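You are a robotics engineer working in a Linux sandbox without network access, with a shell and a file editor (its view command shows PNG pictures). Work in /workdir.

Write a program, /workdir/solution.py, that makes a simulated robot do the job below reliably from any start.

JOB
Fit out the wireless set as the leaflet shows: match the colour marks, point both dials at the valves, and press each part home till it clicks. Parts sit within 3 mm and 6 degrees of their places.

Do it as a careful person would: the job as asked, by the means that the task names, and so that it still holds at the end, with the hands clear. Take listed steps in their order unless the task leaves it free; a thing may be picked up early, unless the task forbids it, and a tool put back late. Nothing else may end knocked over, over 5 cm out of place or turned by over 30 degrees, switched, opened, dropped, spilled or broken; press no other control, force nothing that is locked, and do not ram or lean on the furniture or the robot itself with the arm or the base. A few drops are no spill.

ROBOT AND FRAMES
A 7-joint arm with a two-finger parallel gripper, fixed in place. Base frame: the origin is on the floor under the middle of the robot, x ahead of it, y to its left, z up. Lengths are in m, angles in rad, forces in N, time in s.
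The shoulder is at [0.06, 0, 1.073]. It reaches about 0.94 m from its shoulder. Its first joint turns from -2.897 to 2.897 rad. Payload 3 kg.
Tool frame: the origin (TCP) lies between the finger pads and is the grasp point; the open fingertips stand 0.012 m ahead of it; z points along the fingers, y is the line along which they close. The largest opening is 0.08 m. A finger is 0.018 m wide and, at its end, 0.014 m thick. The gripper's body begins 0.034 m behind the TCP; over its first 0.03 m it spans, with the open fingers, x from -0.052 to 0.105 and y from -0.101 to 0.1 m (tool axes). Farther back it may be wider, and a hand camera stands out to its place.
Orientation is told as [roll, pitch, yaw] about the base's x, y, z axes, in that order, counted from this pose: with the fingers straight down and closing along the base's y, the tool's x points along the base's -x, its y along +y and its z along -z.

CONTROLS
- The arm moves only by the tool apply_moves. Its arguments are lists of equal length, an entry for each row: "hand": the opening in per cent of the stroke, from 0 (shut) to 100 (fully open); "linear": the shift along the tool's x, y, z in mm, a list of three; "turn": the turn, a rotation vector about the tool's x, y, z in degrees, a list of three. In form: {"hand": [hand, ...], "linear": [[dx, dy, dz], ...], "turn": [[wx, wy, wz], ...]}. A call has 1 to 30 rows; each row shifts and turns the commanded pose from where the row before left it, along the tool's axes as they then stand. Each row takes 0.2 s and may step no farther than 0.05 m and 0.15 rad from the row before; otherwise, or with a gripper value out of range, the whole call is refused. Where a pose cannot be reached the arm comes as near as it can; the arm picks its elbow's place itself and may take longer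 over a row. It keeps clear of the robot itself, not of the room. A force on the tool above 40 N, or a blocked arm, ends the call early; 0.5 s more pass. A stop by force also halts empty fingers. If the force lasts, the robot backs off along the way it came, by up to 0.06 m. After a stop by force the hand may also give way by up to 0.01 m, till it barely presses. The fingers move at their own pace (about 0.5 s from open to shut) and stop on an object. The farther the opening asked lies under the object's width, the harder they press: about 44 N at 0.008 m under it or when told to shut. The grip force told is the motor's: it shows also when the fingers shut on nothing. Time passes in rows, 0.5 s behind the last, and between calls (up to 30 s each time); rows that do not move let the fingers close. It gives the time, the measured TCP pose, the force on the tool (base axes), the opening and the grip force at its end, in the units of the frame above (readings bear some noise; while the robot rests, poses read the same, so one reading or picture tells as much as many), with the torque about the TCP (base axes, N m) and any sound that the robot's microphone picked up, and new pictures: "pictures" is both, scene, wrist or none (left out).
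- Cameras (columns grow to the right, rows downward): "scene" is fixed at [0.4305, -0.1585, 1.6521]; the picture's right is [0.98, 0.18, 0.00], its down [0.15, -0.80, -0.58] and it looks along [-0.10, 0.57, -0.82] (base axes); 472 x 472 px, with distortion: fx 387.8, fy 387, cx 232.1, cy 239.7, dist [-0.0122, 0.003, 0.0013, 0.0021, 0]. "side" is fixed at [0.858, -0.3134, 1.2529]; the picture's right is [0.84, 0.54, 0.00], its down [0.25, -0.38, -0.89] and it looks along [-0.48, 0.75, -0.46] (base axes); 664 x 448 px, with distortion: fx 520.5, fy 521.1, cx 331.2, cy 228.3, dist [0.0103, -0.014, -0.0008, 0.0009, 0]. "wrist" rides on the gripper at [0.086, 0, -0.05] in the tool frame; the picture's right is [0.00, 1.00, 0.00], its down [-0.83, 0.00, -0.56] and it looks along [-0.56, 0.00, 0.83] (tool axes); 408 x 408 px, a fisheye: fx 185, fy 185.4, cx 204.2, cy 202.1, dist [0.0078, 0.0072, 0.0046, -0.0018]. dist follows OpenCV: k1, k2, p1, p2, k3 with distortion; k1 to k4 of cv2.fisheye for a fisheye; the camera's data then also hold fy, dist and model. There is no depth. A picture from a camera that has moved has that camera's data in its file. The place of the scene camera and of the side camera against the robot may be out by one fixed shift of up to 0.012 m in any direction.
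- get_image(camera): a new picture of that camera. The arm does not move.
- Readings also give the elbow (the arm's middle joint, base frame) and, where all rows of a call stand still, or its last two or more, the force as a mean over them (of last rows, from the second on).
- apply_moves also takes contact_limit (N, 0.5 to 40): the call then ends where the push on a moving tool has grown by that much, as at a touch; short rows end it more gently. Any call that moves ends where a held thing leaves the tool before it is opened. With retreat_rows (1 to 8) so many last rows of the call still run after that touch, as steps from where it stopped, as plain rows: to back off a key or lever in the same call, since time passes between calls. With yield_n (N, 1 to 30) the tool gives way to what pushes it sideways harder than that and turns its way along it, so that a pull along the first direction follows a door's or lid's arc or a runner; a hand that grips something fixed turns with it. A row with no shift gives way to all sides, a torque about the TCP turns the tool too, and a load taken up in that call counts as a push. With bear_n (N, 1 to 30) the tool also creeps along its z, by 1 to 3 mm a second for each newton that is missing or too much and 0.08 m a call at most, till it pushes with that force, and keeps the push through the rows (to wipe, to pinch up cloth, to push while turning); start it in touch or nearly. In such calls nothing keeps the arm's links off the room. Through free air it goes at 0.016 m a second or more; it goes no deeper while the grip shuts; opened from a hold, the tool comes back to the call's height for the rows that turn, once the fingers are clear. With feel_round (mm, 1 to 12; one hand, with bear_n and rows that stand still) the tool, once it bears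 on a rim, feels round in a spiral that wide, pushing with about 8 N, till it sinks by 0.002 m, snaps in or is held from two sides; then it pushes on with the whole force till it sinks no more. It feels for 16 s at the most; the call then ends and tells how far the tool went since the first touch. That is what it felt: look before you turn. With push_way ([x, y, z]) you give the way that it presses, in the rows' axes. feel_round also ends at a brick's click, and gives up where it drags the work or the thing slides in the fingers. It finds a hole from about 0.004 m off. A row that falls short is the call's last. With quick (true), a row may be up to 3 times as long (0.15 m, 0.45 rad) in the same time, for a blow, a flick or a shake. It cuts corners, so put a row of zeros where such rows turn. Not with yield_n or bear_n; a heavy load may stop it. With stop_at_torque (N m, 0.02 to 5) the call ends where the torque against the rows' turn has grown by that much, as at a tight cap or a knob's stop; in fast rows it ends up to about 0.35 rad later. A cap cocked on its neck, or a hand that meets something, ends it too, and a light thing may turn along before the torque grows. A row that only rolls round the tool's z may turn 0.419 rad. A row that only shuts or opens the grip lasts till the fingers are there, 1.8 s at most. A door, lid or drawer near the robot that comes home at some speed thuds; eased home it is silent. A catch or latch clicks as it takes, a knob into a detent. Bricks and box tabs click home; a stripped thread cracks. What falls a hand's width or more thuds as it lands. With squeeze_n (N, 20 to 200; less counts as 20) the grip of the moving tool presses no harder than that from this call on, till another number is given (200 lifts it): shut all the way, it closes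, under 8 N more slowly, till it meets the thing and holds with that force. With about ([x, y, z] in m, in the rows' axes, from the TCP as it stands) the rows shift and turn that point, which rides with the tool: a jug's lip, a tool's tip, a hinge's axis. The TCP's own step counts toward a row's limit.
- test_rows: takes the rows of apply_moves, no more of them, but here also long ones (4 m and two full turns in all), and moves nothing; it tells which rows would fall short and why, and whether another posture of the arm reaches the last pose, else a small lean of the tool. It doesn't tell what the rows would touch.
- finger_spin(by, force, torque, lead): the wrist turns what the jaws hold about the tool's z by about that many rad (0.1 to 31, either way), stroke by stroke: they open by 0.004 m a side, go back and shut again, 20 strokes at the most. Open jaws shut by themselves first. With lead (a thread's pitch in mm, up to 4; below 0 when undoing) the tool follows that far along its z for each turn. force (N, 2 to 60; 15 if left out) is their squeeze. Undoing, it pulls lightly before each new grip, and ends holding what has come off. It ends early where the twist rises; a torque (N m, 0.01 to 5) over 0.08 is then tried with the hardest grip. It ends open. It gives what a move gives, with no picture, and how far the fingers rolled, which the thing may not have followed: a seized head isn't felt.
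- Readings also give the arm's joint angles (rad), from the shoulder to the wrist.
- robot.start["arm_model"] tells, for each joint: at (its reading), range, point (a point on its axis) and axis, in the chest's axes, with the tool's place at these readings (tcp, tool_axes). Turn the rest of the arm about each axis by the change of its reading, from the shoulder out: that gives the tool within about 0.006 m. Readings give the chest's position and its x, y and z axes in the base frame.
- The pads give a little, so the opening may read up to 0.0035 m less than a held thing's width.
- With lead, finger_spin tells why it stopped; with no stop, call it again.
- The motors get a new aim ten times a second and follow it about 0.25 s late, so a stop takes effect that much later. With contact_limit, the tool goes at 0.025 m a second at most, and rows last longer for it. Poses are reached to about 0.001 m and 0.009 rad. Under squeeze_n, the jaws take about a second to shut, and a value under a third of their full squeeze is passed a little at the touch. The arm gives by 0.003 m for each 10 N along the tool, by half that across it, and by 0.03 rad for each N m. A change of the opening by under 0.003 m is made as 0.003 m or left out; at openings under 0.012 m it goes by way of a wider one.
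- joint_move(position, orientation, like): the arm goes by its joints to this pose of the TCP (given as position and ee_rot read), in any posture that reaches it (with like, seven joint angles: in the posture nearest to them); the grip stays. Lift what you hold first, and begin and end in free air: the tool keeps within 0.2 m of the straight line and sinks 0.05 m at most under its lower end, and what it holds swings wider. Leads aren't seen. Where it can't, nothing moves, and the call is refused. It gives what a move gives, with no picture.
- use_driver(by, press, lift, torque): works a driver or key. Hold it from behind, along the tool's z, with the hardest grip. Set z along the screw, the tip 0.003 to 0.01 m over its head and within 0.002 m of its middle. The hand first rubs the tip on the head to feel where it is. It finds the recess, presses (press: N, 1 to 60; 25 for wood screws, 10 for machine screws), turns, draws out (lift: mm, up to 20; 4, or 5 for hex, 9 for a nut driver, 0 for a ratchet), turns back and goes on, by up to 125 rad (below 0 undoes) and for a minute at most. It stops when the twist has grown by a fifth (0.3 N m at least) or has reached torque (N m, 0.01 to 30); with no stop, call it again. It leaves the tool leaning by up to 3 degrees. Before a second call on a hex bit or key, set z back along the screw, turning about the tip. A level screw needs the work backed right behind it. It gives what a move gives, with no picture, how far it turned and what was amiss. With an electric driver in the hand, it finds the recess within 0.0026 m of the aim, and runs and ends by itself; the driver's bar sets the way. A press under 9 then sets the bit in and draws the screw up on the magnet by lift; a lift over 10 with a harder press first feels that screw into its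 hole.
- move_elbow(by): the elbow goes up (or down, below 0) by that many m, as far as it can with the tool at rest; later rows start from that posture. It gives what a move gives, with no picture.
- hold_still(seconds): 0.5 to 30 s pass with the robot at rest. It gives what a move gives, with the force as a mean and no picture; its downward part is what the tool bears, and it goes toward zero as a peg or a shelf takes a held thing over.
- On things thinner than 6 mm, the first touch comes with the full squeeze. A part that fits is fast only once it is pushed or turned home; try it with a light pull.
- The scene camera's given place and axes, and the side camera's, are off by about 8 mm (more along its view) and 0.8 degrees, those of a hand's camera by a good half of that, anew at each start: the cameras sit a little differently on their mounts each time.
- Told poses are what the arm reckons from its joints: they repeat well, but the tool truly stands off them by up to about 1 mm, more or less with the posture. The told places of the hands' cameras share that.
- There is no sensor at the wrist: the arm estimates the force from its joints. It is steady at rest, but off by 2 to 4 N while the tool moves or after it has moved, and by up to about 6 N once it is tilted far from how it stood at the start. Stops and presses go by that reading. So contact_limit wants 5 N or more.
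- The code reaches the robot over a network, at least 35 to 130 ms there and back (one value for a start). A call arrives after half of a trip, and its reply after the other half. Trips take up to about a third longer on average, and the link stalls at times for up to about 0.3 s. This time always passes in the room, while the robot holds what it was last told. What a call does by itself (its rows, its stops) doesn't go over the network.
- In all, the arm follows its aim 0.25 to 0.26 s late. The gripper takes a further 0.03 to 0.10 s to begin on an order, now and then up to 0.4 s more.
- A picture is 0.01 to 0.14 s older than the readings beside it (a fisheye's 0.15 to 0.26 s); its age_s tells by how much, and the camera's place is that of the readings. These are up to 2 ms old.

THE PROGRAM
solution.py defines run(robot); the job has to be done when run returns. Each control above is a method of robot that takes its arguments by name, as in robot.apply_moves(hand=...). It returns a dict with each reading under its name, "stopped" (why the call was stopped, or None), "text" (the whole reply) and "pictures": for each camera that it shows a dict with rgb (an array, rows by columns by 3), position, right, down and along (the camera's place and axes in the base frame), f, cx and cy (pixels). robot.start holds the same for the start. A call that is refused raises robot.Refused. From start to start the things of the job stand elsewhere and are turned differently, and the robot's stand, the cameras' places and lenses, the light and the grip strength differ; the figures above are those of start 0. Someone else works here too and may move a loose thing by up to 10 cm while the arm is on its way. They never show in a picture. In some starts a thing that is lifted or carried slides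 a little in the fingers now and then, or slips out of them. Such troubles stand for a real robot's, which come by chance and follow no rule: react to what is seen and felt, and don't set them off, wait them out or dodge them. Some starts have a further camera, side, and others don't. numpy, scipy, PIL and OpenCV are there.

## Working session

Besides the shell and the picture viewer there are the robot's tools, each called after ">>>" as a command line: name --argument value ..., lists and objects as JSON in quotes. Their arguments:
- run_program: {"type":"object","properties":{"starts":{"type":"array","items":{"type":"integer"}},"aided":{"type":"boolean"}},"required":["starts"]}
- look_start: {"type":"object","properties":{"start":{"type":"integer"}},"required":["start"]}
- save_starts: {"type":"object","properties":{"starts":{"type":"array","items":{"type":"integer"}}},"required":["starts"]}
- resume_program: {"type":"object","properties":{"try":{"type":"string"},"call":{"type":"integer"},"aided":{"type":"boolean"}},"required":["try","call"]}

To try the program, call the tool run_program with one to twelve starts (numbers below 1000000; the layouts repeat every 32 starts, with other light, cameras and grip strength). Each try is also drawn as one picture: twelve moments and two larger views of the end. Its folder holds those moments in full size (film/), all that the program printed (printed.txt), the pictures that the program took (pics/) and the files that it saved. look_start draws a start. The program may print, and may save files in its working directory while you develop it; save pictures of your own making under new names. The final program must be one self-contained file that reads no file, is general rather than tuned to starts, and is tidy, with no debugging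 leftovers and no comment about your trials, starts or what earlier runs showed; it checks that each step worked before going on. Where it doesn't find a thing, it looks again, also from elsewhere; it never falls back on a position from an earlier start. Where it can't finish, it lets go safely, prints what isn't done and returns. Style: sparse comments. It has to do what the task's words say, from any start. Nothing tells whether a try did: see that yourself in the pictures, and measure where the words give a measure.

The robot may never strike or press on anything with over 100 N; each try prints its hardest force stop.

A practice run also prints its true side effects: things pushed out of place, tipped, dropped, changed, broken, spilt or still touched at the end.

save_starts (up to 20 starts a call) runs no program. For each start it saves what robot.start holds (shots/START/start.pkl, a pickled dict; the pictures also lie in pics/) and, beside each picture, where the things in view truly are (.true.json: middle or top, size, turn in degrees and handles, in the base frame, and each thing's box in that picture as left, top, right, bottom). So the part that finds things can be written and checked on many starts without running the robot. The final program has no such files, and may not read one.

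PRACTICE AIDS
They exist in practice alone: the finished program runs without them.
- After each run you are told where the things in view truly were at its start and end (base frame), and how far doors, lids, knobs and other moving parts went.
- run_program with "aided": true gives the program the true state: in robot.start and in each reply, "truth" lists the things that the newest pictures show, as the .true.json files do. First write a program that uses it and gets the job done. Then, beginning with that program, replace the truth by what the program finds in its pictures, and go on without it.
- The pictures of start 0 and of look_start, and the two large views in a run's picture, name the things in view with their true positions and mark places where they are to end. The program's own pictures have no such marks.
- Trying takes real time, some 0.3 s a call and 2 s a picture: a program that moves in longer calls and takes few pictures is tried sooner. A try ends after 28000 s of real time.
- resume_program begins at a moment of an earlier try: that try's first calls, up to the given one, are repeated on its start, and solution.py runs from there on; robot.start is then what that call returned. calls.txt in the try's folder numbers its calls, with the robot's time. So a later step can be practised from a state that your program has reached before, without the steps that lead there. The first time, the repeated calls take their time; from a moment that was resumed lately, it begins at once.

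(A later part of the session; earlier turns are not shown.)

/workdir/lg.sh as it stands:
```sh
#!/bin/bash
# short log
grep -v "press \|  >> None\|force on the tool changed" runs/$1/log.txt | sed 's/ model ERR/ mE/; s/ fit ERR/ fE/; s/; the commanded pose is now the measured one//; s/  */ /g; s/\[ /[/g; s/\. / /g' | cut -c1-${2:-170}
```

>>> run_program --starts '[44,45,46,47,48,49,50,51,52,53,54,55]' --aided true

```text
start 44: the program ran to its end; ended at 762 s after 522 calls; force stops 0; side effects: none; picture: runs/026_start44/film.png
truly, at the start (base frame, m): silver valve middle [0.465, 0.518, 0.758], turned -132.0 degrees; blue valve middle [0.759, 0.394, 0.791], turned -94.0 degrees; silver valve middle [0.764, 0.46, 0.791], turned -94.0 degrees; orange valve middle [0.769, 0.526, 0.791], turned -94.0 degrees; silver valve middle [0.605, 0.397, 0.758], turned -30.0 degrees; red coil middle [0.528, 0.082, 0.748], turned -147.0 degrees; yellow coil middle [0.851, -0.086, 0.748], turned 91.0 degrees; green coil middle [0.487, -0.137, 0.748], turned 27.0 degrees; crystal detector middle [0.476, 0.011, 0.748], turned 41.0 degrees; white link plug middle [0.806, -0.214, 0.748], turned 26.0 degrees; white link plug middle [0.513, -0.216, 0.748], turned 35.0 degrees; tuning dial middle [0.461, 0.184, 0.752], turned -79.0 degrees; tuning dial middle [0.595, 0.224, 0.752], turned -85.0 degrees; small cream knob middle [0.537, 0.284, 0.75], turned -2.0 degrees; small cream knob middle [0.772, -0.14, 0.75], turned 65.0 degrees; small cream knob middle [0.534, -0.041, 0.75], turned -146.0 degrees
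truly, at the end (base frame, m): silver valve middle [0.83, 0.18, 0.824], turned -125.0 degrees; blue valve middle [0.83, 0.242, 0.824], turned -107.0 degrees; silver valve middle [0.83, 0.304, 0.824], turned -144.0 degrees; orange valve middle [0.83, 0.118, 0.824], turned -80.0 degrees; silver valve middle [0.83, 0.057, 0.824], turned -85.0 degrees; red coil middle [0.764, 0.302, 0.815], turned -90.0 degrees; yellow coil middle [0.764, 0.248, 0.817], turned -90.0 degrees; green coil middle [0.764, 0.194, 0.819], turned -90.0 degrees; crystal detector middle [0.764, 0.142, 0.803], turned -90.0 degrees; white link plug middle [0.764, 0.052, 0.8], turned -90.0 degrees; white link plug middle [0.764, 0.096, 0.8], turned -90.0 degrees; tuning dial middle [0.692, 0.062, 0.794], turned -90.0 degrees; tuning dial middle [0.692, 0.298, 0.794], turned -90.0 degrees; small cream knob middle [0.692, 0.13, 0.793], turned 38.0 degrees; small cream knob middle [0.692, 0.23, 0.793], turned -87.0 degrees; small cream knob middle [0.692, 0.18, 0.793], turned -93.0 degrees
All parts clicked home.

start 45: the program ran to its end; ended at 841 s after 594 calls; force stops 0; side effects: none; picture: runs/026_start45/film.png
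truly, at the start (base frame, m): silver valve middle [0.033, 0.729, 0.758], turned 88.0 degrees; blue valve middle [0.294, 0.837, 0.758], turned -99.0 degrees; silver valve middle [0.18, 0.774, 0.791], turned -45.0 degrees; orange valve middle [0.133, 0.82, 0.791], turned -45.0 degrees; silver valve middle [0.152, 0.699, 0.791], turned -45.0 degrees; red coil middle [0.645, 0.486, 0.748], turned 105.0 degrees; yellow coil middle [0.729, 0.429, 0.748], turned -143.0 degrees; green coil middle [0.534, 0.212, 0.748], turned 133.0 degrees; crystal detector middle [0.369, 0.444, 0.748], turned -130.0 degrees; white link plug middle [0.318, 0.319, 0.748], turned -51.0 degrees; white link plug middle [0.672, 0.302, 0.748], turned 118.0 degrees; tuning dial middle [0.084, 0.522, 0.752], turned -10.0 degrees; tuning dial middle [0.25, 0.564, 0.752], turned -25.0 degrees; small cream knob middle [0.313, 0.406, 0.75], turned 116.0 degrees; small cream knob middle [0.428, 0.416, 0.75], turned 6.0 degrees; small cream knob middle [0.146, 0.592, 0.75], turned 43.0 degrees
truly, at the end (base frame, m): silver valve middle [0.583, 0.592, 0.824], turned -82.0 degrees; blue valve middle [0.451, 0.723, 0.824], turned -81.0 degrees; silver valve middle [0.495, 0.679, 0.824], turned -116.0 degrees; orange valve middle [0.538, 0.635, 0.824], turned -80.0 degrees; silver valve middle [0.407, 0.767, 0.824], turned -8.0 degrees; red coil middle [0.362, 0.718, 0.815], turned -45.0 degrees; yellow coil middle [0.4, 0.68, 0.817], turned -45.0 degrees; green coil middle [0.438, 0.642, 0.819], turned -45.0 degrees; crystal detector middle [0.475, 0.605, 0.803], turned -45.0 degrees; white link plug middle [0.508, 0.573, 0.8], turned -45.0 degrees; white link plug middle [0.539, 0.542, 0.8],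 turned -45.0 degrees; tuning dial middle [0.481, 0.498, 0.794], turned -45.0 degrees; tuning dial middle [0.314, 0.664, 0.794], turned -45.0 degrees; small cream knob middle [0.397, 0.581, 0.793], turned 154.0 degrees; small cream knob middle [0.362, 0.616, 0.793], turned 44.0 degrees; small cream knob middle [0.433, 0.546, 0.793], turned 22.0 degrees
All parts clicked home.

start 46: the program ran to its end; ended at 897 s after 635 calls; force stops 0; side effects: none; picture: runs/026_start46/film.png
truly, at the start (base frame, m): silver valve middle [0.176, 0.675, 0.791], turned -45.0 degrees; blue valve middle [0.297, 0.656, 0.791], turned -45.0 degrees; silver valve middle [0.319, 0.734, 0.758], turned -115.0 degrees; orange valve middle [0.204, 0.749, 0.791], turned -45.0 degrees; silver valve middle [0.176, 0.569, 0.758], turned -140.0 degrees; red coil middle [0.489, 0.207, 0.748], turned 91.0 degrees; yellow coil middle [0.449, 0.11, 0.748], turned 69.0 degrees; green coil middle [0.74, 0.216, 0.748], turned -179.0 degrees; crystal detector middle [0.81, 0.338, 0.748], turned 17.0 degrees; white link plug middle [0.547, 0.143, 0.748], turned 131.0 degrees; white link plug middle [0.789, 0.425, 0.748], turned 117.0 degrees; tuning dial middle [0.301, 0.524, 0.752], turned 159.0 degrees; tuning dial middle [0.395, 0.437, 0.752], turned -30.0 degrees; small cream knob middle [0.472, 0.352, 0.75], turned 120.0 degrees; small cream knob middle [0.305, 0.387, 0.75], turned -156.0 degrees; small cream knob middle [0.362, 0.28, 0.75], turned -56.0 degrees
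truly, at the end (base frame, m): silver valve middle [0.478, 0.695, 0.824], turned 155.0 degrees; blue valve middle [0.522, 0.652, 0.824], turned -33.0 degrees; silver valve middle [0.654, 0.52, 0.824], turned -116.0 degrees; orange valve middle [0.61, 0.564, 0.824], turned -46.0 degrees; silver valve middle [0.566, 0.608, 0.824], turned -76.0 degrees; red coil middle [0.433, 0.648, 0.815], turned -45.0 degrees; yellow coil middle [0.471, 0.609, 0.817], turned -45.0 degrees; green coil middle [0.509, 0.571, 0.819], turned -45.0 degrees; crystal detector middle [0.546, 0.534, 0.803], turned -45.0 degrees; white link plug middle [0.579, 0.502, 0.8], turned -45.0 degrees; white link plug middle [0.61, 0.471, 0.8], turned -45.0 degrees; tuning dial middle [0.552, 0.427, 0.794], turned -45.0 degrees; tuning dial middle [0.385, 0.594, 0.794], turned -45.0 degrees; small cream knob middle [0.433, 0.546, 0.793], turned 132.0 degrees; small cream knob middle [0.468, 0.51, 0.793], turned -118.0 degrees; small cream knob middle [0.504, 0.475, 0.793], turned -10.0 degrees
All parts clicked home.

start 47: the program ran to its end; ended at 1236 s after 786 calls; force stops 1, the hardest at 45 N; side effects: none; picture: runs/026_start47/film.png
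truly, at the start (base frame, m): silver valve middle [0.49, 0.412, 0.758], turned 143.0 degrees; blue valve middle [0.624, 0.204, 0.791], turned -90.0 degrees; silver valve middle [0.624, 0.27, 0.791], turned -90.0 degrees; orange valve middle [0.761, 0.321, 0.758], turned 7.0 degrees; silver valve middle [0.462, 0.218, 0.758], turned 55.0 degrees; red coil middle [0.782, -0.248, 0.748], turned 86.0 degrees; yellow coil middle [0.537, -0.092, 0.748], turned 175.0 degrees; green coil middle [0.414, -0.154, 0.748], turned 116.0 degrees; crystal detector middle [0.78, -0.387, 0.748], turned 173.0 degrees; white link plug middle [0.706, -0.355, 0.748], turned 174.0 degrees; white link plug middle [0.503, -0.412, 0.748], turned -96.0 degrees; tuning dial middle [0.482, 0.121, 0.752], turned 113.0 degrees; tuning dial middle [0.52, 0.024, 0.752], turned -47.0 degrees; small cream knob middle [0.483, -0.253, 0.75], turned -137.0 degrees; small cream knob middle [0.421, 0.05, 0.75], turned 28.0 degrees; small cream knob middle [0.433, -0.319, 0.75], turned 117.0 degrees
truly, at the end (base frame, m): silver valve middle [0.78, 0.104, 0.824], turned 157.0 degrees; blue valve middle [0.78, 0.04, 0.824], turned 50.0 degrees; silver valve middle [0.78, -0.144, 0.824], turned 139.0 degrees; orange valve middle [0.78, -0.082, 0.824], turned -165.0 degrees; silver valve middle [0.78, -0.021, 0.824], turned 176.0 degrees; red coil middle [0.714, 0.102, 0.815], turned 90.0 degrees; yellow coil middle [0.714, 0.048, 0.817], turned 90.0 degrees; green coil middle [0.714, -0.006, 0.819], turned 90.0 degrees; crystal detector middle [0.714, -0.058, 0.803], turned -90.0 degrees; white link plug middle [0.714, -0.148, 0.8], turned 90.0 degrees; white link plug middle [0.714, -0.104, 0.8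], turned 90.0 degrees; tuning dial middle [0.642, -0.138, 0.794], turned -90.0 degrees; tuning dial middle [0.642, 0.098, 0.794], turned -90.0 degrees; small cream knob middle [0.642, 0.03, 0.793], turned -132.0 degrees; small cream knob middle [0.642, -0.07, 0.793], turned -18.0 degrees; small cream knob middle [0.642, -0.02, 0.793], turned 111.0 degrees
While fitting the link: a part slipped out of the hand
While fitting the yellow coil: a part slipped out of the hand
While fitting the yellow coil: it did not go into its socket
All parts clicked home.

start 48: the program ran to its end; ended at 879 s after 563 calls; force stops 0; side effects: none; picture: runs/026_start48/film.png
truly, at the start (base frame, m): silver valve middle [0.446, 0.349, 0.758], turned -179.0 degrees; blue valve middle [0.62, 0.243, 0.791], turned -91.0 degrees; silver valve middle [0.716, 0.282, 0.758], turned 60.0 degrees; orange valve middle [0.671, 0.373, 0.764], turned -32.0 degrees; silver valve middle [0.548, 0.277, 0.791], turned -91.0 degrees; red coil middle [0.693, -0.285, 0.748], turned -122.0 degrees; yellow coil middle [0.501, -0.401, 0.748], turned 65.0 degrees; green coil middle [0.439, -0.168, 0.748], turned 157.0 degrees; crystal detector middle [0.461, -0.26, 0.748], turned -126.0 degrees; white link plug middle [0.786, -0.247, 0.748], turned -78.0 degrees; white link plug middle [0.405, -0.008, 0.748], turned -119.0 degrees; tuning dial middle [0.457, 0.145, 0.752], turned -5.0 degrees; tuning dial middle [0.547, 0.121, 0.752], turned -75.0 degrees; small cream knob middle [0.476, -0.049, 0.75], turned -61.0 degrees; small cream knob middle [0.729, -0.222, 0.75], turned 47.0 degrees; small cream knob middle [0.557, -0.026, 0.75], turned 67.0 degrees
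truly, at the end (base frame, m): silver valve middle [0.78, 0.03, 0.824], turned -103.0 degrees; blue valve middle [0.781, 0.091, 0.824], turned -14.0 degrees; silver valve middle [0.78, -0.094, 0.824], turned -94.0 degrees; orange valve middle [0.78, -0.032, 0.824], turned -126.0 degrees; silver valve middle [0.78, 0.154, 0.824], turned 129.0 degrees; red coil middle [0.714, 0.152, 0.815], turned 90.0 degrees; yellow coil middle [0.714, 0.098, 0.817], turned 90.0 degrees; green coil middle [0.714, 0.044, 0.819], turned 90.0 degrees; crystal detector middle [0.714, -0.008, 0.803], turned -90.0 degrees; white link plug middle [0.714, -0.098, 0.8], turned -90.0 degrees; white link plug middle [0.714, -0.054, 0.8], turned -90.0 degrees; tuning dial middle [0.642, 0.148, 0.794], turned -89.0 degrees; tuning dial middle [0.642, -0.088, 0.794], turned -90.0 degrees; small cream knob middle [0.642, 0.08, 0.793], turned -60.0 degrees; small cream knob middle [0.642, -0.02, 0.793], turned -80.0 degrees; small cream knob middle [0.642, 0.03, 0.793], turned -144.0 degrees
All parts clicked home.

start 49: the program ran to its end; ended at 1145 s after 769 calls; force stops 0; side effects: none; picture: runs/026_start49/film.png
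truly, at the start (base frame, m): silver valve middle [0.533, 0.444, 0.791], turned -82.0 degrees; blue valve middle [0.744, 0.402, 0.758], turned 144.0 degrees; silver valve middle [0.609, 0.422, 0.791], turned -82.0 degrees; orange valve middle [0.778, 0.493, 0.758], turned 71.0 degrees; silver valve middle [0.542, 0.379, 0.791], turned -82.0 degrees; red coil middle [0.538, 0.082, 0.748], turned 48.0 degrees; yellow coil middle [0.749, -0.248, 0.748], turned 138.0 degrees; green coil middle [0.464, -0.141, 0.748], turned -30.0 degrees; crystal detector middle [0.456, -0.217, 0.748], turned 67.0 degrees; white link plug middle [0.506, -0.305, 0.748], turned -173.0 degrees; white link plug middle [0.405, 0.065, 0.748], turned 44.0 degrees; tuning dial middle [0.531, 0.269, 0.752], turned -83.0 degrees; tuning dial middle [0.482, 0.179, 0.752], turned 39.0 degrees; small cream knob middle [0.463, 0.109, 0.75], turned 35.0 degrees; small cream knob middle [0.426, 0.287, 0.75], turned 136.0 degrees; small cream knob middle [0.491, -0.067, 0.75], turned -133.0 degrees
truly, at the end (base frame, m): silver valve middle [0.781, 0.129, 0.824], turned -21.0 degrees; blue valve middle [0.781, 0.194, 0.824], turned -33.0 degrees; silver valve middle [0.78, 0.006, 0.824], turned 107.0 degrees; orange valve middle [0.779, 0.07, 0.824], turned -126.0 degrees; silver valve middle [0.78, 0.254, 0.824], turned 129.0 degrees; red coil middle [0.714, 0.252, 0.815], turned 90.0 degrees; yellow coil middle [0.714, 0.198, 0.817], turned 90.0 degrees; green coil middle [0.714, 0.144, 0.819], turned -90.0 degrees; crystal detector middle [0.714, 0.092, 0.803], turned -91.0 degrees; white link plug middle [0.714, 0.002, 0.8], turned -90.0 degrees; white link plug middle [0.714, 0.046, 0.8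], turned -90.0 degrees; tuning dial middle [0.642, 0.012, 0.794], turned -91.0 degrees; tuning dial middle [0.642, 0.248, 0.794], turned -90.0 degrees; small cream knob middle [0.642, 0.08, 0.793], turned 70.0 degrees; small cream knob middle [0.642, 0.18, 0.793], turned 106.0 degrees; small cream knob middle [0.642, 0.13, 0.793], turned -78.0 degrees
While fitting the blue valve: a part slipped out of the hand
All parts clicked home.

start 50: the program ran to its end; ended at 1048 s after 710 calls; force stops 0; side effects: none; picture: runs/026_start50/film.png
truly, at the start (base frame, m): silver valve middle [0.569, 0.49, 0.758], turned -129.0 degrees; blue valve middle [0.739, 0.237, 0.758], turned 167.0 degrees; silver valve middle [0.638, 0.32, 0.791], turned -75.0 degrees; orange valve middle [0.861, 0.359, 0.758], turned 50.0 degrees; silver valve middle [0.484, 0.243, 0.758], turned 80.0 degrees; red coil middle [0.764, -0.407, 0.748], turned 1.0 degrees; yellow coil middle [0.484, 0.016, 0.748], turned 23.0 degrees; green coil middle [0.493, -0.249, 0.748], turned 51.0 degrees; crystal detector middle [0.801, -0.342, 0.748], turned -54.0 degrees; white link plug middle [0.767, -0.258, 0.748], turned 161.0 degrees; white link plug middle [0.671, -0.417, 0.748], turned -116.0 degrees; tuning dial middle [0.486, 0.138, 0.752], turned -133.0 degrees; tuning dial middle [0.585, 0.076, 0.752], turned -92.0 degrees; small cream knob middle [0.56, -0.026, 0.75], turned -62.0 degrees; small cream knob middle [0.499, -0.091, 0.75], turned 19.0 degrees; small cream knob middle [0.565, -0.107, 0.75], turned 94.0 degrees
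truly, at the end (base frame, m): silver valve middle [0.831, 0.104, 0.824], turned 90.0 degrees; blue valve middle [0.832, 0.043, 0.824], turned -97.0 degrees; silver valve middle [0.831, -0.144, 0.824], turned 158.0 degrees; orange valve middle [0.83, -0.081, 0.824], turned -154.0 degrees; silver valve middle [0.831, -0.02, 0.824], turned -23.0 degrees; red coil middle [0.764, 0.102, 0.815], turned 90.0 degrees; yellow coil middle [0.764, 0.048, 0.817], turned 90.0 degrees; green coil middle [0.764, -0.006, 0.819], turned 90.0 degrees; crystal detector middle [0.764, -0.058, 0.803], turned -90.0 degrees; white link plug middle [0.764, -0.104, 0.8], turned -90.0 degrees; white link plug middle [0.764, -0.148, 0.8], turned -90.0 degrees; tuning dial middle [0.692, -0.138, 0.794], turned -90.0 degrees; tuning dial middle [0.692, 0.098, 0.794], turned -90.0 degrees; small cream knob middle [0.692, 0.03, 0.793], turned -60.0 degrees; small cream knob middle [0.692, -0.07, 0.793], turned -13.0 degrees; small cream knob middle [0.692, -0.02, 0.793], turned 67.0 degrees
All parts clicked home.

start 51: the program ran to its end; ended at 936 s after 627 calls; force stops 0; side effects: none; picture: runs/026_start51/film.png
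truly, at the start (base frame, m): silver valve middle [0.241, 0.519, 0.758], turned 113.0 degrees; blue valve middle [0.415, 0.604, 0.765], turned -53.0 degrees; silver valve middle [0.362, 0.708, 0.791], turned -40.0 degrees; orange valve middle [0.312, 0.751, 0.791], turned -40.0 degrees; silver valve middle [0.341, 0.56, 0.763], turned -131.0 degrees; red coil middle [0.683, 0.017, 0.748], turned -25.0 degrees; yellow coil middle [0.861, 0.32, 0.748], turned -46.0 degrees; green coil middle [0.483, 0.276, 0.748], turned -130.0 degrees; crystal detector middle [0.748, 0.102, 0.748], turned 74.0 degrees; white link plug middle [0.389, 0.197, 0.748], turned -1.0 degrees; white link plug middle [0.826, 0.247, 0.748], turned -119.0 degrees; tuning dial middle [0.349, 0.468, 0.752], turned -46.0 degrees; tuning dial middle [0.411, 0.343, 0.752], turned 133.0 degrees; small cream knob middle [0.421, 0.421, 0.75], turned -10.0 degrees; small cream knob middle [0.273, 0.39, 0.75], turned -62.0 degrees; small cream knob middle [0.535, 0.097, 0.75], turned 17.0 degrees
truly, at the end (base frame, m): silver valve middle [0.636, 0.537, 0.824], turned -112.0 degrees; blue valve middle [0.593, 0.582, 0.824], turned -98.0 degrees; silver valve middle [0.723, 0.45, 0.824], turned -163.0 degrees; orange valve middle [0.678, 0.493, 0.824], turned -129.0 degrees; silver valve middle [0.549, 0.625, 0.824], turned 171.0 degrees; red coil middle [0.504, 0.577, 0.815], turned 135.0 degrees; yellow coil middle [0.542, 0.539, 0.817], turned 135.0 degrees; green coil middle [0.58, 0.501, 0.819], turned 136.0 degrees; crystal detector middle [0.617, 0.464, 0.803], turned 135.0 degrees; white link plug middle [0.649, 0.431, 0.8], turned -45.0 degrees; white link plug middle [0.68, 0.4, 0.8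], turned -44.0 degrees; tuning dial middle [0.455, 0.523, 0.794], turned -46.0 degrees; tuning dial middle [0.622, 0.356, 0.794], turned -45.0 degrees; small cream knob middle [0.574, 0.404, 0.793], turned -74.0 degrees; small cream knob middle [0.539, 0.44, 0.793], turned -31.0 degrees; small cream knob middle [0.504, 0.475, 0.793], turned 56.0 degrees
All parts clicked home.

start 52: the program ran to its end; ended at 1039 s after 673 calls; force stops 1, the hardest at 40 N; side effects: none; picture: runs/026_start52/film.png
truly, at the start (base frame, m): silver valve middle [0.456, 0.375, 0.758], turned 161.0 degrees; blue valve middle [0.624, 0.204, 0.791], turned -90.0 degrees; silver valve middle [0.624, 0.27, 0.791], turned -90.0 degrees; orange valve middle [0.774, 0.353, 0.758], turned 154.0 degrees; silver valve middle [0.466, 0.31, 0.758], turned 107.0 degrees; red coil middle [0.448, -0.227, 0.748], turned -84.0 degrees; yellow coil middle [0.483, -0.132, 0.748], turned 140.0 degrees; green coil middle [0.475, -0.446, 0.748], turned 126.0 degrees; crystal detector middle [0.434, -0.03, 0.748], turned 134.0 degrees; white link plug middle [0.776, -0.31, 0.748], turned 93.0 degrees; white link plug middle [0.815, -0.386, 0.748], turned -109.0 degrees; tuning dial middle [0.464, 0.043, 0.752], turned 44.0 degrees; tuning dial middle [0.553, 0.003, 0.752], turned -177.0 degrees; small cream knob middle [0.546, 0.135, 0.75], turned 28.0 degrees; small cream knob middle [0.373, -0.189, 0.75], turned -15.0 degrees; small cream knob middle [0.558, -0.084, 0.75], turned 34.0 degrees
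truly, at the end (base frame, m): silver valve middle [0.779, -0.02, 0.824], turned -177.0 degrees; blue valve middle [0.78, 0.042, 0.824], turned 119.0 degrees; silver valve middle [0.78, 0.104, 0.824], turned 174.0 degrees; orange valve middle [0.779, -0.081, 0.824], turned -105.0 degrees; silver valve middle [0.779, -0.143, 0.824], turned 85.0 degrees; red coil middle [0.714, 0.102, 0.815], turned -90.0 degrees; yellow coil middle [0.714, 0.048, 0.817], turned -90.0 degrees; green coil middle [0.713, -0.006, 0.819], turned -90.0 degrees; crystal detector middle [0.713, -0.058, 0.803], turned -90.0 degrees; white link plug middle [0.712, -0.148, 0.8], turned -90.0 degrees; white link plug middle [0.713, -0.104, 0.8], turned -90.0 degrees; tuning dial middle [0.642, 0.099, 0.794], turned -92.0 degrees; tuning dial middle [0.64, -0.137, 0.794], turned -90.0 degrees; small cream knob middle [0.641, -0.069, 0.793], turned -55.0 degrees; small cream knob middle [0.641, 0.031, 0.793], turned 18.0 degrees; small cream knob middle [0.641, -0.019, 0.793], turned -179.0 degrees
All parts clicked home.

start 53: the program ran to its end; ended at 1908 s after 1408 calls; force stops 0; side effects: none; picture: runs/026_start53/film.png
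truly, at the start (base frame, m): silver valve middle [0.496, 0.434, 0.758], turned -100.0 degrees; blue valve middle [0.699, 0.306, 0.791], turned -94.0 degrees; silver valve middle [0.704, 0.372, 0.791], turned -94.0 degrees; orange valve middle [0.709, 0.438, 0.791], turned -94.0 degrees; silver valve middle [0.409, 0.327, 0.758], turned 137.0 degrees; red coil middle [0.423, -0.028, 0.748], turned -73.0 degrees; yellow coil middle [0.466, -0.226, 0.748], turned 116.0 degrees; green coil middle [0.551, -0.056, 0.748], turned -146.0 degrees; crystal detector middle [0.489, -0.013, 0.748], turned 86.0 degrees; white link plug middle [0.838, -0.201, 0.748], turned 164.0 degrees; white link plug middle [0.392, -0.205, 0.748], turned -91.0 degrees; tuning dial middle [0.546, 0.25, 0.752], turned -104.0 degrees; tuning dial middle [0.535, 0.063, 0.752], turned -121.0 degrees; small cream knob middle [0.747, -0.188, 0.75], turned -52.0 degrees; small cream knob middle [0.496, 0.141, 0.75], turned -21.0 degrees; small cream knob middle [0.645, -0.321, 0.75], turned -47.0 degrees
truly, at the end (base frame, m): silver valve middle [0.496, 0.434, 0.758], turned -100.0 degrees; blue valve middle [0.699, 0.306, 0.791], turned -94.0 degrees; silver valve middle [0.704, 0.372, 0.791], turned -94.0 degrees; orange valve middle [0.709, 0.438, 0.791], turned -94.0 degrees; silver valve middle [0.409, 0.327, 0.758], turned 137.0 degrees; red coil middle [0.714, 0.202, 0.815], turned -89.0 degrees; yellow coil middle [0.514, 0.279, 0.748], turned 123.0 degrees; green coil middle [0.376, 0.437, 0.748], turned -150.0 degrees; crystal detector middle [0.714, 0.042, 0.803], turned 90.0 degrees; white link plug middle [0.714, -0.048, 0.8], turned -88.0 degrees; white link plug middle [0.714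, -0.004, 0.8], turned -90.0 degrees; tuning dial middle [0.642, 0.198, 0.794], turned -90.0 degrees; tuning dial middle [0.642, -0.038, 0.794], turned -90.0 degrees; small cream knob middle [0.642, 0.13, 0.793], turned 117.0 degrees; small cream knob middle [0.642, 0.08, 0.793], turned 2.0 degrees; small cream knob middle [0.642, 0.03, 0.793], turned 136.0 degrees
While fitting the green coil: stopped in row 2: the held thing left the tool; the commanded pose is now the measured one
While fitting the yellow coil: a part slipped out of the hand
While fitting the yellow coil: a part slipped out of the hand
Not done: the green coil, -14 mm from the set's middle.
Not done: the yellow coil, -68 mm from the set's middle.
Not done: the silver valve, -124 mm from the set's middle.
Not done: the blue valve, -62 mm from the set's middle.
Not done: the silver valve, +0 mm from the set's middle.
Not done: the orange valve, +62 mm from the set's middle.
Not done: the silver valve, +124 mm from the set's middle.
ABORT

start 54: the program ran to its end; ended at 1271 s after 727 calls; force stops 0; side effects: none; picture: runs/026_start54/film.png
truly, at the start (base frame, m): silver valve middle [0.195, 0.698, 0.791], turned -43.0 degrees; blue valve middle [0.316, 0.684, 0.791], turned -43.0 degrees; silver valve middle [0.303, 0.817, 0.758], turned 144.0 degrees; orange valve middle [0.219, 0.774, 0.791], turned -43.0 degrees; silver valve middle [0.243, 0.654, 0.791], turned -43.0 degrees; red coil middle [0.85, 0.376, 0.748], turned 68.0 degrees; yellow coil middle [0.688, 0.433, 0.748], turned 152.0 degrees; green coil middle [0.52, 0.39, 0.748], turned -35.0 degrees; crystal detector middle [0.437, 0.434, 0.748], turned 76.0 degrees; white link plug middle [0.603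, 0.187, 0.748], turned 56.0 degrees; white link plug middle [0.74, 0.375, 0.748], turned 34.0 degrees; tuning dial middle [0.345, 0.579, 0.752], turned -45.0 degrees; tuning dial middle [0.244, 0.527, 0.752], turned 142.0 degrees; small cream knob middle [0.349, 0.746, 0.75], turned -29.0 degrees; small cream knob middle [0.389, 0.47, 0.75], turned -119.0 degrees; small cream knob middle [0.414, 0.343, 0.75], turned 51.0 degrees
truly, at the end (base frame, m): silver valve middle [0.195, 0.698, 0.791], turned -43.0 degrees; blue valve middle [0.316, 0.684, 0.791], turned -43.0 degrees; silver valve middle [0.303, 0.817, 0.758], turned 144.0 degrees; orange valve middle [0.219, 0.774, 0.791], turned -43.0 degrees; silver valve middle [0.243, 0.654, 0.791], turned -43.0 degrees; red coil middle [0.911, 0.403, 0.748], turned 67.0 degrees; yellow coil middle [0.506, 0.645, 0.817], turned -45.0 degrees; green coil middle [0.544, 0.607, 0.819], turned -45.0 degrees; crystal detector middle [0.581, 0.57, 0.803], turned -45.0 degrees; white link plug middle [0.614, 0.537, 0.8], turned -45.0 degrees; white link plug middle [0.645, 0.506, 0.8], turned -45.0 degrees; tuning dial middle [0.587, 0.462, 0.794], turned -45.0 degrees; tuning dial middle [0.42, 0.629, 0.794], turned -44.0 degrees; small cream knob middle [0.539, 0.51, 0.793], turned 40.0 degrees; small cream knob middle [0.468, 0.581, 0.793], turned -103.0 degrees; small cream knob middle [0.503, 0.546, 0.793], turned 4.0 degrees
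While fitting the red coil: no way to get at one
While fitting the red coil: no way to get at one
While fitting the red coil: no way to get at one
While fitting the red coil: no way to get at one
While fitting the red coil: no way to get at one
While fitting the red coil: no way to get at one
While fitting the red coil: no way to get at one
While fitting the red coil: no way to get at one
Not done: the red coil, -122 mm from the set's middle.
Not done: the silver valve, -124 mm from the set's middle.
Not done: the blue valve, -62 mm from the set's middle.
Not done: the silver valve, +0 mm from the set's middle.
Not done: the orange valve, +62 mm from the set's middle.
Not done: the silver valve, +124 mm from the set's middle.
ABORT

start 55: the program ran to its end; ended at 887 s after 593 calls; force stops 0; side effects: none; picture: runs/026_start55/film.png
truly, at the start (base frame, m): silver valve middle [0.533, 0.424, 0.791], turned -82.0 degrees; blue valve middle [0.758, 0.292, 0.758], turned -107.0 degrees; silver valve middle [0.73, 0.424, 0.758], turned 98.0 degrees; orange valve middle [0.6, 0.466, 0.791], turned -82.0 degrees; silver valve middle [0.542, 0.358, 0.791], turned -82.0 degrees; red coil middle [0.79, -0.26, 0.748], turned 83.0 degrees; yellow coil middle [0.398, -0.033, 0.748], turned 45.0 degrees; green coil middle [0.766, -0.151, 0.748], turned 163.0 degrees; crystal detector middle [0.459, -0.182, 0.748], turned 21.0 degrees; white link plug middle [0.472, -0.274, 0.748], turned 7.0 degrees; white link plug middle [0.646, -0.325, 0.748], turned -155.0 degrees; tuning dial middle [0.544, 0.233, 0.752], turned -117.0 degrees; tuning dial middle [0.533, 0.121, 0.752], turned 22.0 degrees; small cream knob middle [0.406, 0.204, 0.75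], turned -156.0 degrees; small cream knob middle [0.555, -0.038, 0.75], turned -155.0 degrees; small cream knob middle [0.511, 0.027, 0.75], turned -5.0 degrees
truly, at the end (base frame, m): silver valve middle [0.78, 0.204, 0.824], turned -137.0 degrees; blue valve middle [0.78, 0.142, 0.824], turned -148.0 degrees; silver valve middle [0.78, -0.044, 0.824], turned -101.0 degrees; orange valve middle [0.78, 0.018, 0.824], turned -107.0 degrees; silver valve middle [0.78, 0.08, 0.824], turned 99.0 degrees; red coil middle [0.714, 0.202, 0.815], turned 90.0 degrees; yellow coil middle [0.714, 0.148, 0.817], turned -90.0 degrees; green coil middle [0.714, 0.094, 0.819], turned -90.0 degrees; crystal detector middle [0.714, 0.042, 0.803], turned -90.0 degrees; white link plug middle [0.714, -0.004, 0.8], turned -90.0 degrees; white link plug middle [0.714, -0.048, 0.8], turned -90.0 degrees; tuning dial middle [0.642, -0.038, 0.794], turned -90.0 degrees; tuning dial middle [0.642, 0.198, 0.794], turned -90.0 degrees; small cream knob middle [0.642, 0.08, 0.793], turned -146.0 degrees; small cream knob middle [0.642, 0.13, 0.793], turned -103.0 degrees; small cream knob middle [0.642, 0.03, 0.793], turned -16.0 degrees
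All parts clicked home.
```

```bash
cd /workdir; ./lg.sh 026_start53 175 | sed -n '/PLAN.*green/,$p' | head -150
```

```text
 279 1079 PLAN drag green [129 -148 8.] -> [91 -194.] c8.1 (az61 ln10 cam+10) (az61 ln10 cam+10)
 286 1100 inspect green 0.69 0.94 moved [-0.2 -0.3 0.1] 0.55 ERR [-0.6 0.5 -0.8] tilt 90/90
 286 1103 PLAN stage green [130 -148 8.] -> [-362 -326.] c4.6 (az179 ln0 cam+0) (az-115 ln0 cam-0)
 291 1117 recheck green 0.91 0.91 moved [0.5 -0.3 0.1] 0.64 ERR [0 0.1 -0.9] tilt 90/90
 294 1123 gripped 47.6 49.75 [-0.1 0.2 0.1] [0.1 -1.6 0.2]
 299 1145 put [0.3 0.6 1.6] [1 -1.8 1.2]
 301 1147 PLAN fit green [-362 -326 8.] -> [-14 5.] c0.3 (az135 ln30 cam-30) (az180 ln60 cam+60)
 309 1159 inspect green 0.63 0.91 moved [-1 0.7 -1 ] 0.43 ERR [-0.5 0.7 -0.9] tilt 90/90
 309 1164 PLAN stage green [-363 -327 7.] -> [-362 -326.] c5.8 (az179 ln0 cam+0) (az86 ln0 cam+0)
 313 1172 recheck green 0.87 0.87 moved [1.7 -2.3 0 ] 0.14 ERR [-22.9 49.4 -0.9] tilt 90/90
 315 1175 missed [-0.2 -0.2 -13.7] [-0.9 -3.7 0.5]
 324 1192 inspect green 0.66 0.92 moved [22.6 -48.9 -0.1] 1.58 ERR [-0.5 0.7 -0.9] tilt 90/90
 324 1198 PLAN stage green [-312 -302 7.] -> [-352 -324.] c6.6 (az179 ln0 cam+0) (az47 ln0 cam+0)
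 328 1207 recheck green 0.87 0.87 moved [0.5 -0 0 ] 0.57 ERR [0.1 0.6 -0.9] tilt 90/90
 331 1213 gripped 49.3 49.59 [0.3 0 0.2] [0.2 -3.8 -0.2]
 336 1229 put [0.5 -0.1 0.4] [-0.5 -1.1 0.3]
 338 1232 PLAN fit green [-352 -324 8.] -> [-14 5.] c0.4 (az60 ln30 cam-30) (az180 ln60 cam+60)
 346 1246 inspect green 0.62 0.91 moved [-0.1 0.5 -1 ] 0.44 ERR [-0.3 0.3 -0.9] tilt 90/90
 346 1248 PLAN stage green [-352 -324 7.] -> [-360 -324.] c7.8 (az179 ln0 cam+0) (az106 ln0 cam-0)
 350 1260 recheck green 0.84 0.84 moved [-0.3 -0 0.1] 0.2 ERR [-0.5 0.3 -0.8] tilt 90/90
 353 1266 gripped 48.7 49.7 [0.3 -0.2 0.1] [-0.4 -0.8 -1.1]
 358 1278 put [0.3 0.1 -0.2] [-1 -1.6 -1.4]
 360 1282 PLAN fit green [-360 -324 8.] -> [-14 5.] c0.3 (az120 ln30 cam-30) (az180 ln60 cam+60)
 368 1298 inspect green 0.66 0.93 moved [-0.6 0.6 -0.9] 0.57 ERR [-0.6 0.2 -0.9] tilt 90/90
 368 1301 PLAN stage green [-361 -325 7.] -> [-360 -324.] c9.8 (az179 ln0 cam-0) (az125 ln0 cam-0)
 372 1311 recheck green 0.86 0.86 moved [-0.2 -0.5 0.1] 0.15 ERR [-0.9 -0.3 -0.7] tilt 90/90
 377 1317 gripped 48.7 49.7 [0 0.9 -0.3] [-0.8 -3.6 1.2]
 382 1325 put [0.1 0.2 0.6] [-0.6 -2.1 1.7]
 384 1328 PLAN fit green [-360 -324 8.] -> [-14 5.] c0.3 (az120 ln30 cam-30) (az180 ln60 cam+60)
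 392 1342 inspect green 0.66 0.94 moved [-0.2 1 -1 ] 0.27 ERR [-0.4 0.8 -0.9] tilt 90/90
 392 1346 PLAN stage green [-361 -325 7.] -> [-360 -324.] c11.8 (az179 ln0 cam-0) (az141 ln0 cam-0)
 396 1354 recheck green 0.88 0.88 moved [-0.2 -0.2 0.1] 0.11 ERR [-0.6 0.5 -0.8] tilt 90/90
 399 1359 gripped 48.7 49.7 [-0.1 -0.2 -0.2] [-1.8 -1.1 0.7]
 403 1367 put [-0.2 -0 -0.3] [-0.1 -3.9 0.1]
 405 1370 PLAN fit green [-360 -324 8.] -> [-14 5.] c0.3 (az120 ln30 cam-30) (az180 ln60 cam+60)
 413 1384 inspect green 0.64 0.9 moved [-0.4 0.6 -1 ] 0.11 ERR [-0.6 0.4 -0.9] tilt 90/90
 413 1387 PLAN stage green [-361 -325 7.] -> [-360 -324.] c13.8 (az179 ln0 cam-0) (az152 ln0 cam-0)
 417 1395 recheck green 0.9 0.9 moved [-0.1 -0.6 0.1] 0.13 ERR [-0.6 -0.3 -0.8] tilt 90/90
 420 1401 gripped 48.7 49.71 [-0.1 -0.1 0 ] [-0.5 -2.2 -0.6]
 424 1411 put [-0.1 -0.1 0.5] [-0.6 -1.2 -0.8]
 426 1414 PLAN fit green [-360 -324 8.] -> [-14 5.] c0.3 (az120 ln30 cam-30) (az180 ln60 cam+60)
 434 1427 inspect green 0.67 0.92 moved [-0.1 1.2 -0.9] 0.12 ERR [-0.2 0.9 -0.9] tilt 90/90
 434 1429 PLAN stage green [-362 -324 7.] -> [-360 -324.] c15.8 (az179 ln0 cam-0) (az132 ln0 cam-0)
 438 1438 recheck green 0.85 0.85 moved [-0.2 -0.6 0.1] 0.34 ERR [-0.4 0.3 -0.7] tilt 90/90
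 441 1443 gripped 48.7 49.7 [0.3 0 0.1] [-1.2 -2 1 ]
 445 1451 put [-0.3 0.3 -0.3] [0.5 -1.8 -1.2]
 447 1455 PLAN fit green [-360 -324 8.] -> [-14 5.] c0.3 (az120 ln30 cam-30) (az180 ln60 cam+60)
 455 1469 inspect green 0.65 0.93 moved [-0.6 1.2 -0.9] 0.16 ERR [-0.7 0.9 -0.9] tilt 90/90
 455 1480 PLAN stage green [-362 -325 7.] -> [-360 -324.] c17.8 (az179 ln0 cam-0) (az127 ln0 cam-0)
 459 1491 recheck green 0.9 0.9 moved [-0 -0.5 0.1] 0.28 ERR [-0.7 0.4 -0.7] tilt 90/90
 462 1496 gripped 48.7 49.7 [-0.2 -0.2 -0 ] [0.9 -1.9 0.9]
 466 1505 put [0.1 0.7 -0.5] [0 -3.4 -0.2]
 468 1509 PLAN fit green [-360 -324 8.] -> [-14 5.] c0.3 (az120 ln30 cam-30) (az180 ln60 cam+60)
 476 1525 inspect green 0.66 0.93 moved [-0.3 1.2 -1 ] 0.67 ERR [-0.4 0.9 -0.9] tilt 90/90
 476 1531 PLAN stage green [-362 -325 7.] -> [-360 -324.] c19.8 (az179 ln0 cam-0) (az129 ln0 cam-0)
 480 1542 recheck green 0.86 0.86 moved [-0.4 -0.6 0.1] 0.14 ERR [-0.8 0.2 -0.7] tilt 90/90
 483 1549 gripped 48.4 49.7 [-0.1 0.1 0.3] [-0.4 -1.4 0.4]
 488 1563 put [-0.3 -0 0.2] [0.3 -3.6 -0.5]
 490 1566 PLAN fit green [-360 -324 8.] -> [-14 5.] c0.3 (az120 ln30 cam-30) (az180 ln60 cam+60)
 498 1579 inspect green 0.66 0.91 moved [-0.6 1.3 -0.9] 0.17 ERR [-0.7 0 -0.9] tilt 90/90
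 498 1587 PLAN stage green [-362 -325 7.] -> [-360 -324.] c21.8 (az179 ln0 cam-0) (az148 ln0 cam-0)
 502 1597 recheck green 0.87 0.87 moved [0 -0.5 0.1] 0.05 ERR [-0.7 -0.4 -0.7] tilt 90/90
 505 1603 gripped 48.7 49.7 [-0.1 -0.3 -0 ] [0.3 -2.3 0.2]
 509 1612 put [0.1 0.4 -0.6] [-0.9 -1.4 0 ]
 511 1615 PLAN fit green [-360 -324 8.] -> [-14 5.] c0.3 (az120 ln30 cam-30) (az180 ln60 cam+60)
 519 1628 inspect green 0.63 0.91 moved [-0 1.3 -0.9] 0.5 ERR [-1.1 -0.1 -0.9] tilt 90/90
 519 1631 PLAN stage green [-362 -324 7.] -> [-360 -324.] c23.8 (az179 ln0 cam-0) (az141 ln0 cam-0)
 523 1643 recheck green 0.88 0.88 moved [-0.2 -0.4 0.1] 0.24 ERR [-1.4 -0.4 -0.7] tilt 90/90
 526 1649 gripped 48.7 49.7 [0.2 -0.3 -0.2] [0 -1.8 0.8]
 530 1657 put [0.1 -0 -0.1] [0.3 -1.4 0.5]
 532 1661 PLAN fit green [-360 -324 8.] -> [-14 5.] c0.3 (az120 ln30 cam-30) (az180 ln60 cam+60)
 540 1674 inspect green 0.63 0.9 moved [-0.6 1.1 -0.9] 0.94 ERR [-0.6 0.6 -0.8] tilt 90/90
 540 1680 PLAN stage green [-361 -325 7.] -> [-360 -324.] c25.8 (az179 ln0 cam-0) (az127 ln0 cam-0)
 544 1690 recheck green 0.86 0.86 moved [-0.2 -0.7 0.1] 0.1 ERR [-0.8 -0 -0.7] tilt 90/90
 547 1697 gripped 48.4 49.7 [-0.2 0.1 -0.1] [1.7 -3.4 0.1]
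 552 1709 put [-0.4 -0 -0.3] [-0.2 -2.2 0.4]
 554 1712 PLAN fit green [-360 -324 8.] -> [-14 5.] c0.3 (az120 ln30 cam-30) (az180 ln60 cam+60)
 562 1728 inspect green 0.63 0.91 moved [-0.2 1.2 -0.9] 0.2 ERR [-0.3 -0.1 -0.9] tilt 90/90
 562 1731 PLAN stage green [-362 -325 7.] -> [-360 -324.] c27.8 (az179 ln0 cam-0) (az141 ln0 cam-0)
 566 1740 recheck green 0.87 0.87 moved [-0.1 -0.3 0.1] 0.19 ERR [-0.4 -0.5 -0.7] tilt 90/90
 569 1745 gripped 48.7 49.7 [-0 -0.1 -0.4] [0.2 -2.1 0.3]
 573 1752 put [0.3 0.2 -0.3] [0.7 -2.1 0.7]
 575 1756 PLAN fit green [-360 -324 8.] -> [-14 5.] c0.3 (az120 ln30 cam-30) (az180 ln60 cam+60)
 583 1772 inspect green 0.65 0.93 moved [-0.3 1.1 -1 ] 0.66 ERR [-0.4 0.7 -0.9] tilt 90/90
 583 1781 PLAN stage green [-362 -325 7.] -> [-360 -324.] c29.8 (az179 ln0 cam-0) (az152 ln0 cam-0)
 587 1791 recheck green 0.89 0.89 moved [-0.2 -0.6 0.1] 0.04 ERR [-0.6 0.1 -0.8] tilt 90/90
 592 1798 gripped 48.4 49.71 [-0.1 0.4 0.6] [-1 -1.7 0.3]
 593 1799 >> stopped in row 2: the held thing left the tool [] [-1 -1.1 0.6] w 9.0
 593 1799 TROUBLE stopped in row 2: the held thing left the tool
 628 1851 relocate 0.75 [-0.1 -0.2 0 ] [0 -0 0.]
 628 1881 survey 10 gre(-373,-312)66 yel(318,-237)64 red(97,-290)72 blu(-226,-10)51 ora(-359,0)52 sil(-361,-226)77 sil(-256,-289)76 sil(-293,-5)51
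 628 1882 PLAN stage green [-373 -312 7.] -> [-364 -332.] c4.6 (az179 ln0 cam-0) (az96 ln0 cam-0)
 633 1920 recheck green 0.85 0.85 moved [-0.8 -0.8 0.2] 0.48 ERR [-1 0.4 -0.7] tilt 90/90
 636 1926 gripped 48.4 49.7 [-0.3 0.2 0.1] [-1.3 -1.6 0.6]
 641 1935 put [0.1 -0 0.2] [-0.7 -1.5 1.3]
 643 1939 PLAN stage yellow [318 -237 9.] -> [-176 -195.] c6.1 (az118 ln20 cam+20) (az120 ln20 cam+20)
 649 1950 recheck yellow 0.72 0.72 moved [0.3 -0.1 0 ] 0.55 ERR [-0.2 -0.1 -0.9] tilt 90/90
 652 1956 gripped 56.8 57.95 [0.1 -0.2 0 ] [-1.9 -1.3 0.9]
 657 1971 put [-0.2 0.5 -0.1] [-1.8 -2.3 -0.7]
 659 1974 PLAN fit yellow [-176 -195 8.] -> [-68 5.] c1.8 (az30 ln35 cam-35) (az0 ln55 cam+55)
 667 1989 inspect yellow 0.66 0.81 moved [-0.4 0.7 -0.5] 0.48 ERR [-0.5 0.4 -0.9] tilt 90/90
 667 1992 PLAN stage yellow [-177 -196 7.] -> [-176 -195.] c7.6 (az179 ln0 cam+0) (az57 ln0 cam-0)
 671 2006 recheck yellow 0.87 0.87 moved [0.4 0.2 0.1] 0.21 ERR [-0.2 0.6 -0.8] tilt 90/90
 674 2013 gripped 44.0 45.72 [0 -0.1 -0.1] [0.5 -2 0 ]
 679 2025 put [-0.2 -0.1 0.3] [0.3 -2.8 -0.2]
 681 2028 PLAN fit yellow [-176 -195 8.] -> [-68 5.] c1.8 (az30 ln35 cam-35) (az0 ln55 cam+55)
 689 2043 inspect yellow 0.68 0.81 moved [-0.3 0.2 -0.3] 0.58 ERR [-0.4 0.8 -0.8] tilt 90/90
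 689 2045 PLAN stage yellow [-176 -196 8.] -> [-184 -191.] c9.4 (az179 ln0 cam-0) (az141 ln0 cam+0)
 693 2057 recheck yellow 0.82 0.82 moved [0.1 -1.4 0.1] 0.22 ERR [-0.3 -0.5 -0.6] tilt 90/90
 696 2062 gripped 44.0 45.73 [0 -0.1 0.3] [-0.6 -2.3 -0.2]
 701 2076 put [-0.2 -0 -0 ] [-1.1 -2.2 0.8]
 703 2078 PLAN fit yellow [-184 -191 8.] -> [-68 5.] c1.7 (az90 ln35 cam-35) (az0 ln55 cam+55)
 711 2089 inspect yellow 0.68 0.8 moved [-0.7 0.3 -0.4] 0.3 ERR [-0.4 0.3 -0.9] tilt 90/90
 711 2092 PLAN stage yellow [-184 -192 8.] -> [-184 -191.] c11.1 (az106 ln10 cam-10) (az104 ln10 cam-10)
 715 2106 recheck yellow 0.82 0.82 moved [-0.7 0 0.2] 1.0 ERR [-1.1 0.5 -0.7] tilt 90/90
 718 2112 gripped 43.7 45.66 [0 0.1 -0.3] [1.2 -2.2 1.9]
 723 2128 put [0.1 -0.3 -0 ] [-1.7 -1.5 0.8]
 725 2131 PLAN fit yellow [-184 -191 8.] -> [-68 5.] c1.7 (az90 ln35 cam-35) (az0 ln55 cam+55)
 733 2141 inspect yellow 0.69 0.81 moved [0.4 0.4 -0.3] 1.08 ERR [-0.3 0.2 -0.7] tilt 90/90
 733 2143 PLAN stage yellow [-184 -191 8.] -> [-184 -191.] c13.1 (az107 ln10 cam-10) (az105 ln10 cam-10)
 737 2153 recheck yellow 0.82 0.82 moved [-0.5 0 0.2] 0.67 ERR [-0.8 0.4 -0.5] tilt 90/90
 742 2160 gripped 43.7 45.65 [-0.1 0.7 -0.3] [-0.1 -3.5 1.2]
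 746 2168 put [0.2 -0.4 0.3] [-1.3 -2.5 0.9]
 748 2170 PLAN fit yellow [-184 -191 8.] -> [-68 5.] c1.7 (az90 ln35 cam-35) (az0 ln55 cam+55)
 756 2179 inspect yellow 0.68 0.81 moved [0.4 0.3 -0.3] 0.69 ERR [-0.3 0.2 -0.7] tilt 90/90
 756 2181 PLAN stage yellow [-184 -191 8.] -> [-184 -191.] c15.1 (az107 ln10 cam-10) (az105 ln10 cam-10)
 760 2188 recheck yellow 0.79 0.79 moved [-0.3 -0.1 0.2] 0.64 ERR [-0.6 0.2 -0.6] tilt 90/90
 765 2193 gripped 43.7 45.66 [1 0.2 -0.8] [-2 -2.4 -0.9]
 769 2203 put [0.1 -0.3 0.2] [-0.6 -2.2 0.4]
 771 2206 PLAN fit yellow [-184 -191 8.] -> [-68 5.] c1.7 (az90 ln35 cam-35) (az0 ln55 cam+55)
 779 2216 inspect yellow 0.7 0.81 moved [0.1 0.4 -0.4] 0.79 ERR [-0.6 0.3 -0.8] tilt 90/90
 779 2219 PLAN stage yellow [-184 -191 8.] -> [-184 -191.] c17.1 (az107 ln10 cam-10) (az105 ln10 cam-10)
 783 2228 recheck yellow 0.82 0.82 moved [-0.5 -0.1 0.2] 1.08 ERR [-1 0.4 -0.6] tilt 90/90
 786 2235 gripped 43.7 45.66 [-0.4 -0 -0.1] [-1.3 -1.4 -0.2]
 790 2244 put [-0.6 -0.1 0.1] [-0.6 -1.2 -0.3]
 792 2247 PLAN fit yellow [-184 -191 8.] -> [-68 5.] c1.7 (az90 ln35 cam-35) (az0 ln55 cam+55)
 800 2257 inspect yellow 0.65 0.79 moved [0.1 0.7 -0.4] 0.98 ERR [-0.6 0.5 -0.8] tilt 90/90
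 800 2260 PLAN stage yellow [-185 -191 8.] -> [-184 -191.] c19.1 (az107 ln10 cam-10) (az105 ln10 cam-10)
 804 2268 recheck yellow 0.81 0.81 moved [-0.6 -0.2 0.2] 1.1 ERR [-1.2 0.6 -0.6] tilt 90/90
 807 2273 gripped 43.7 45.66 [-0.1 0.3 0.2] [-1 -3.5 1 ]
 811 2286 put [-0.2 -0.2 -0.4] [0.8 -2.3 -0.2]
 813 2289 PLAN fit yellow [-184 -191 8.] -> [-68 5.] c1.7 (az90 ln35 cam-35) (az0 ln55 cam+55)
 821 2301 inspect yellow 0.67 0.78 moved [0.4 0.6 -0.4] 0.62 ERR [-0.4 0.5 -0.8] tilt 90/90
 821 2304 PLAN stage yellow [-185 -191 8.] -> [-184 -191.] c21.1 (az106 ln10 cam-10) (az105 ln10 cam-10)
 825 2311 recheck yellow 0.83 0.83 moved [-0.7 -0.1 0.2] 0.65 ERR [-1.1 0.6 -0.7] tilt 90/90
 830 2320 gripped 43.7 45.66 [0.1 0.6 0.4] [-0.3 -2.5 1.4]
 834 2330 put [-0.3 -0.3 -0.3] [0.1 -1.8 2.2]
 836 2333 PLAN fit yellow [-184 -191 8.] -> [-68 5.] c1.7 (az90 ln35 cam-35) (az0 ln55 cam+55)
 844 2345 inspect yellow 0.68 0.81 moved [0.3 0.4 -0.3] 0.92 ERR [-0.4 0.2 -0.7] tilt 90/90
 844 2347 PLAN stage yellow [-184 -191 8.] -> [-184 -191.] c23.1 (az107 ln10 cam-10) (az105 ln10 cam-10)
```

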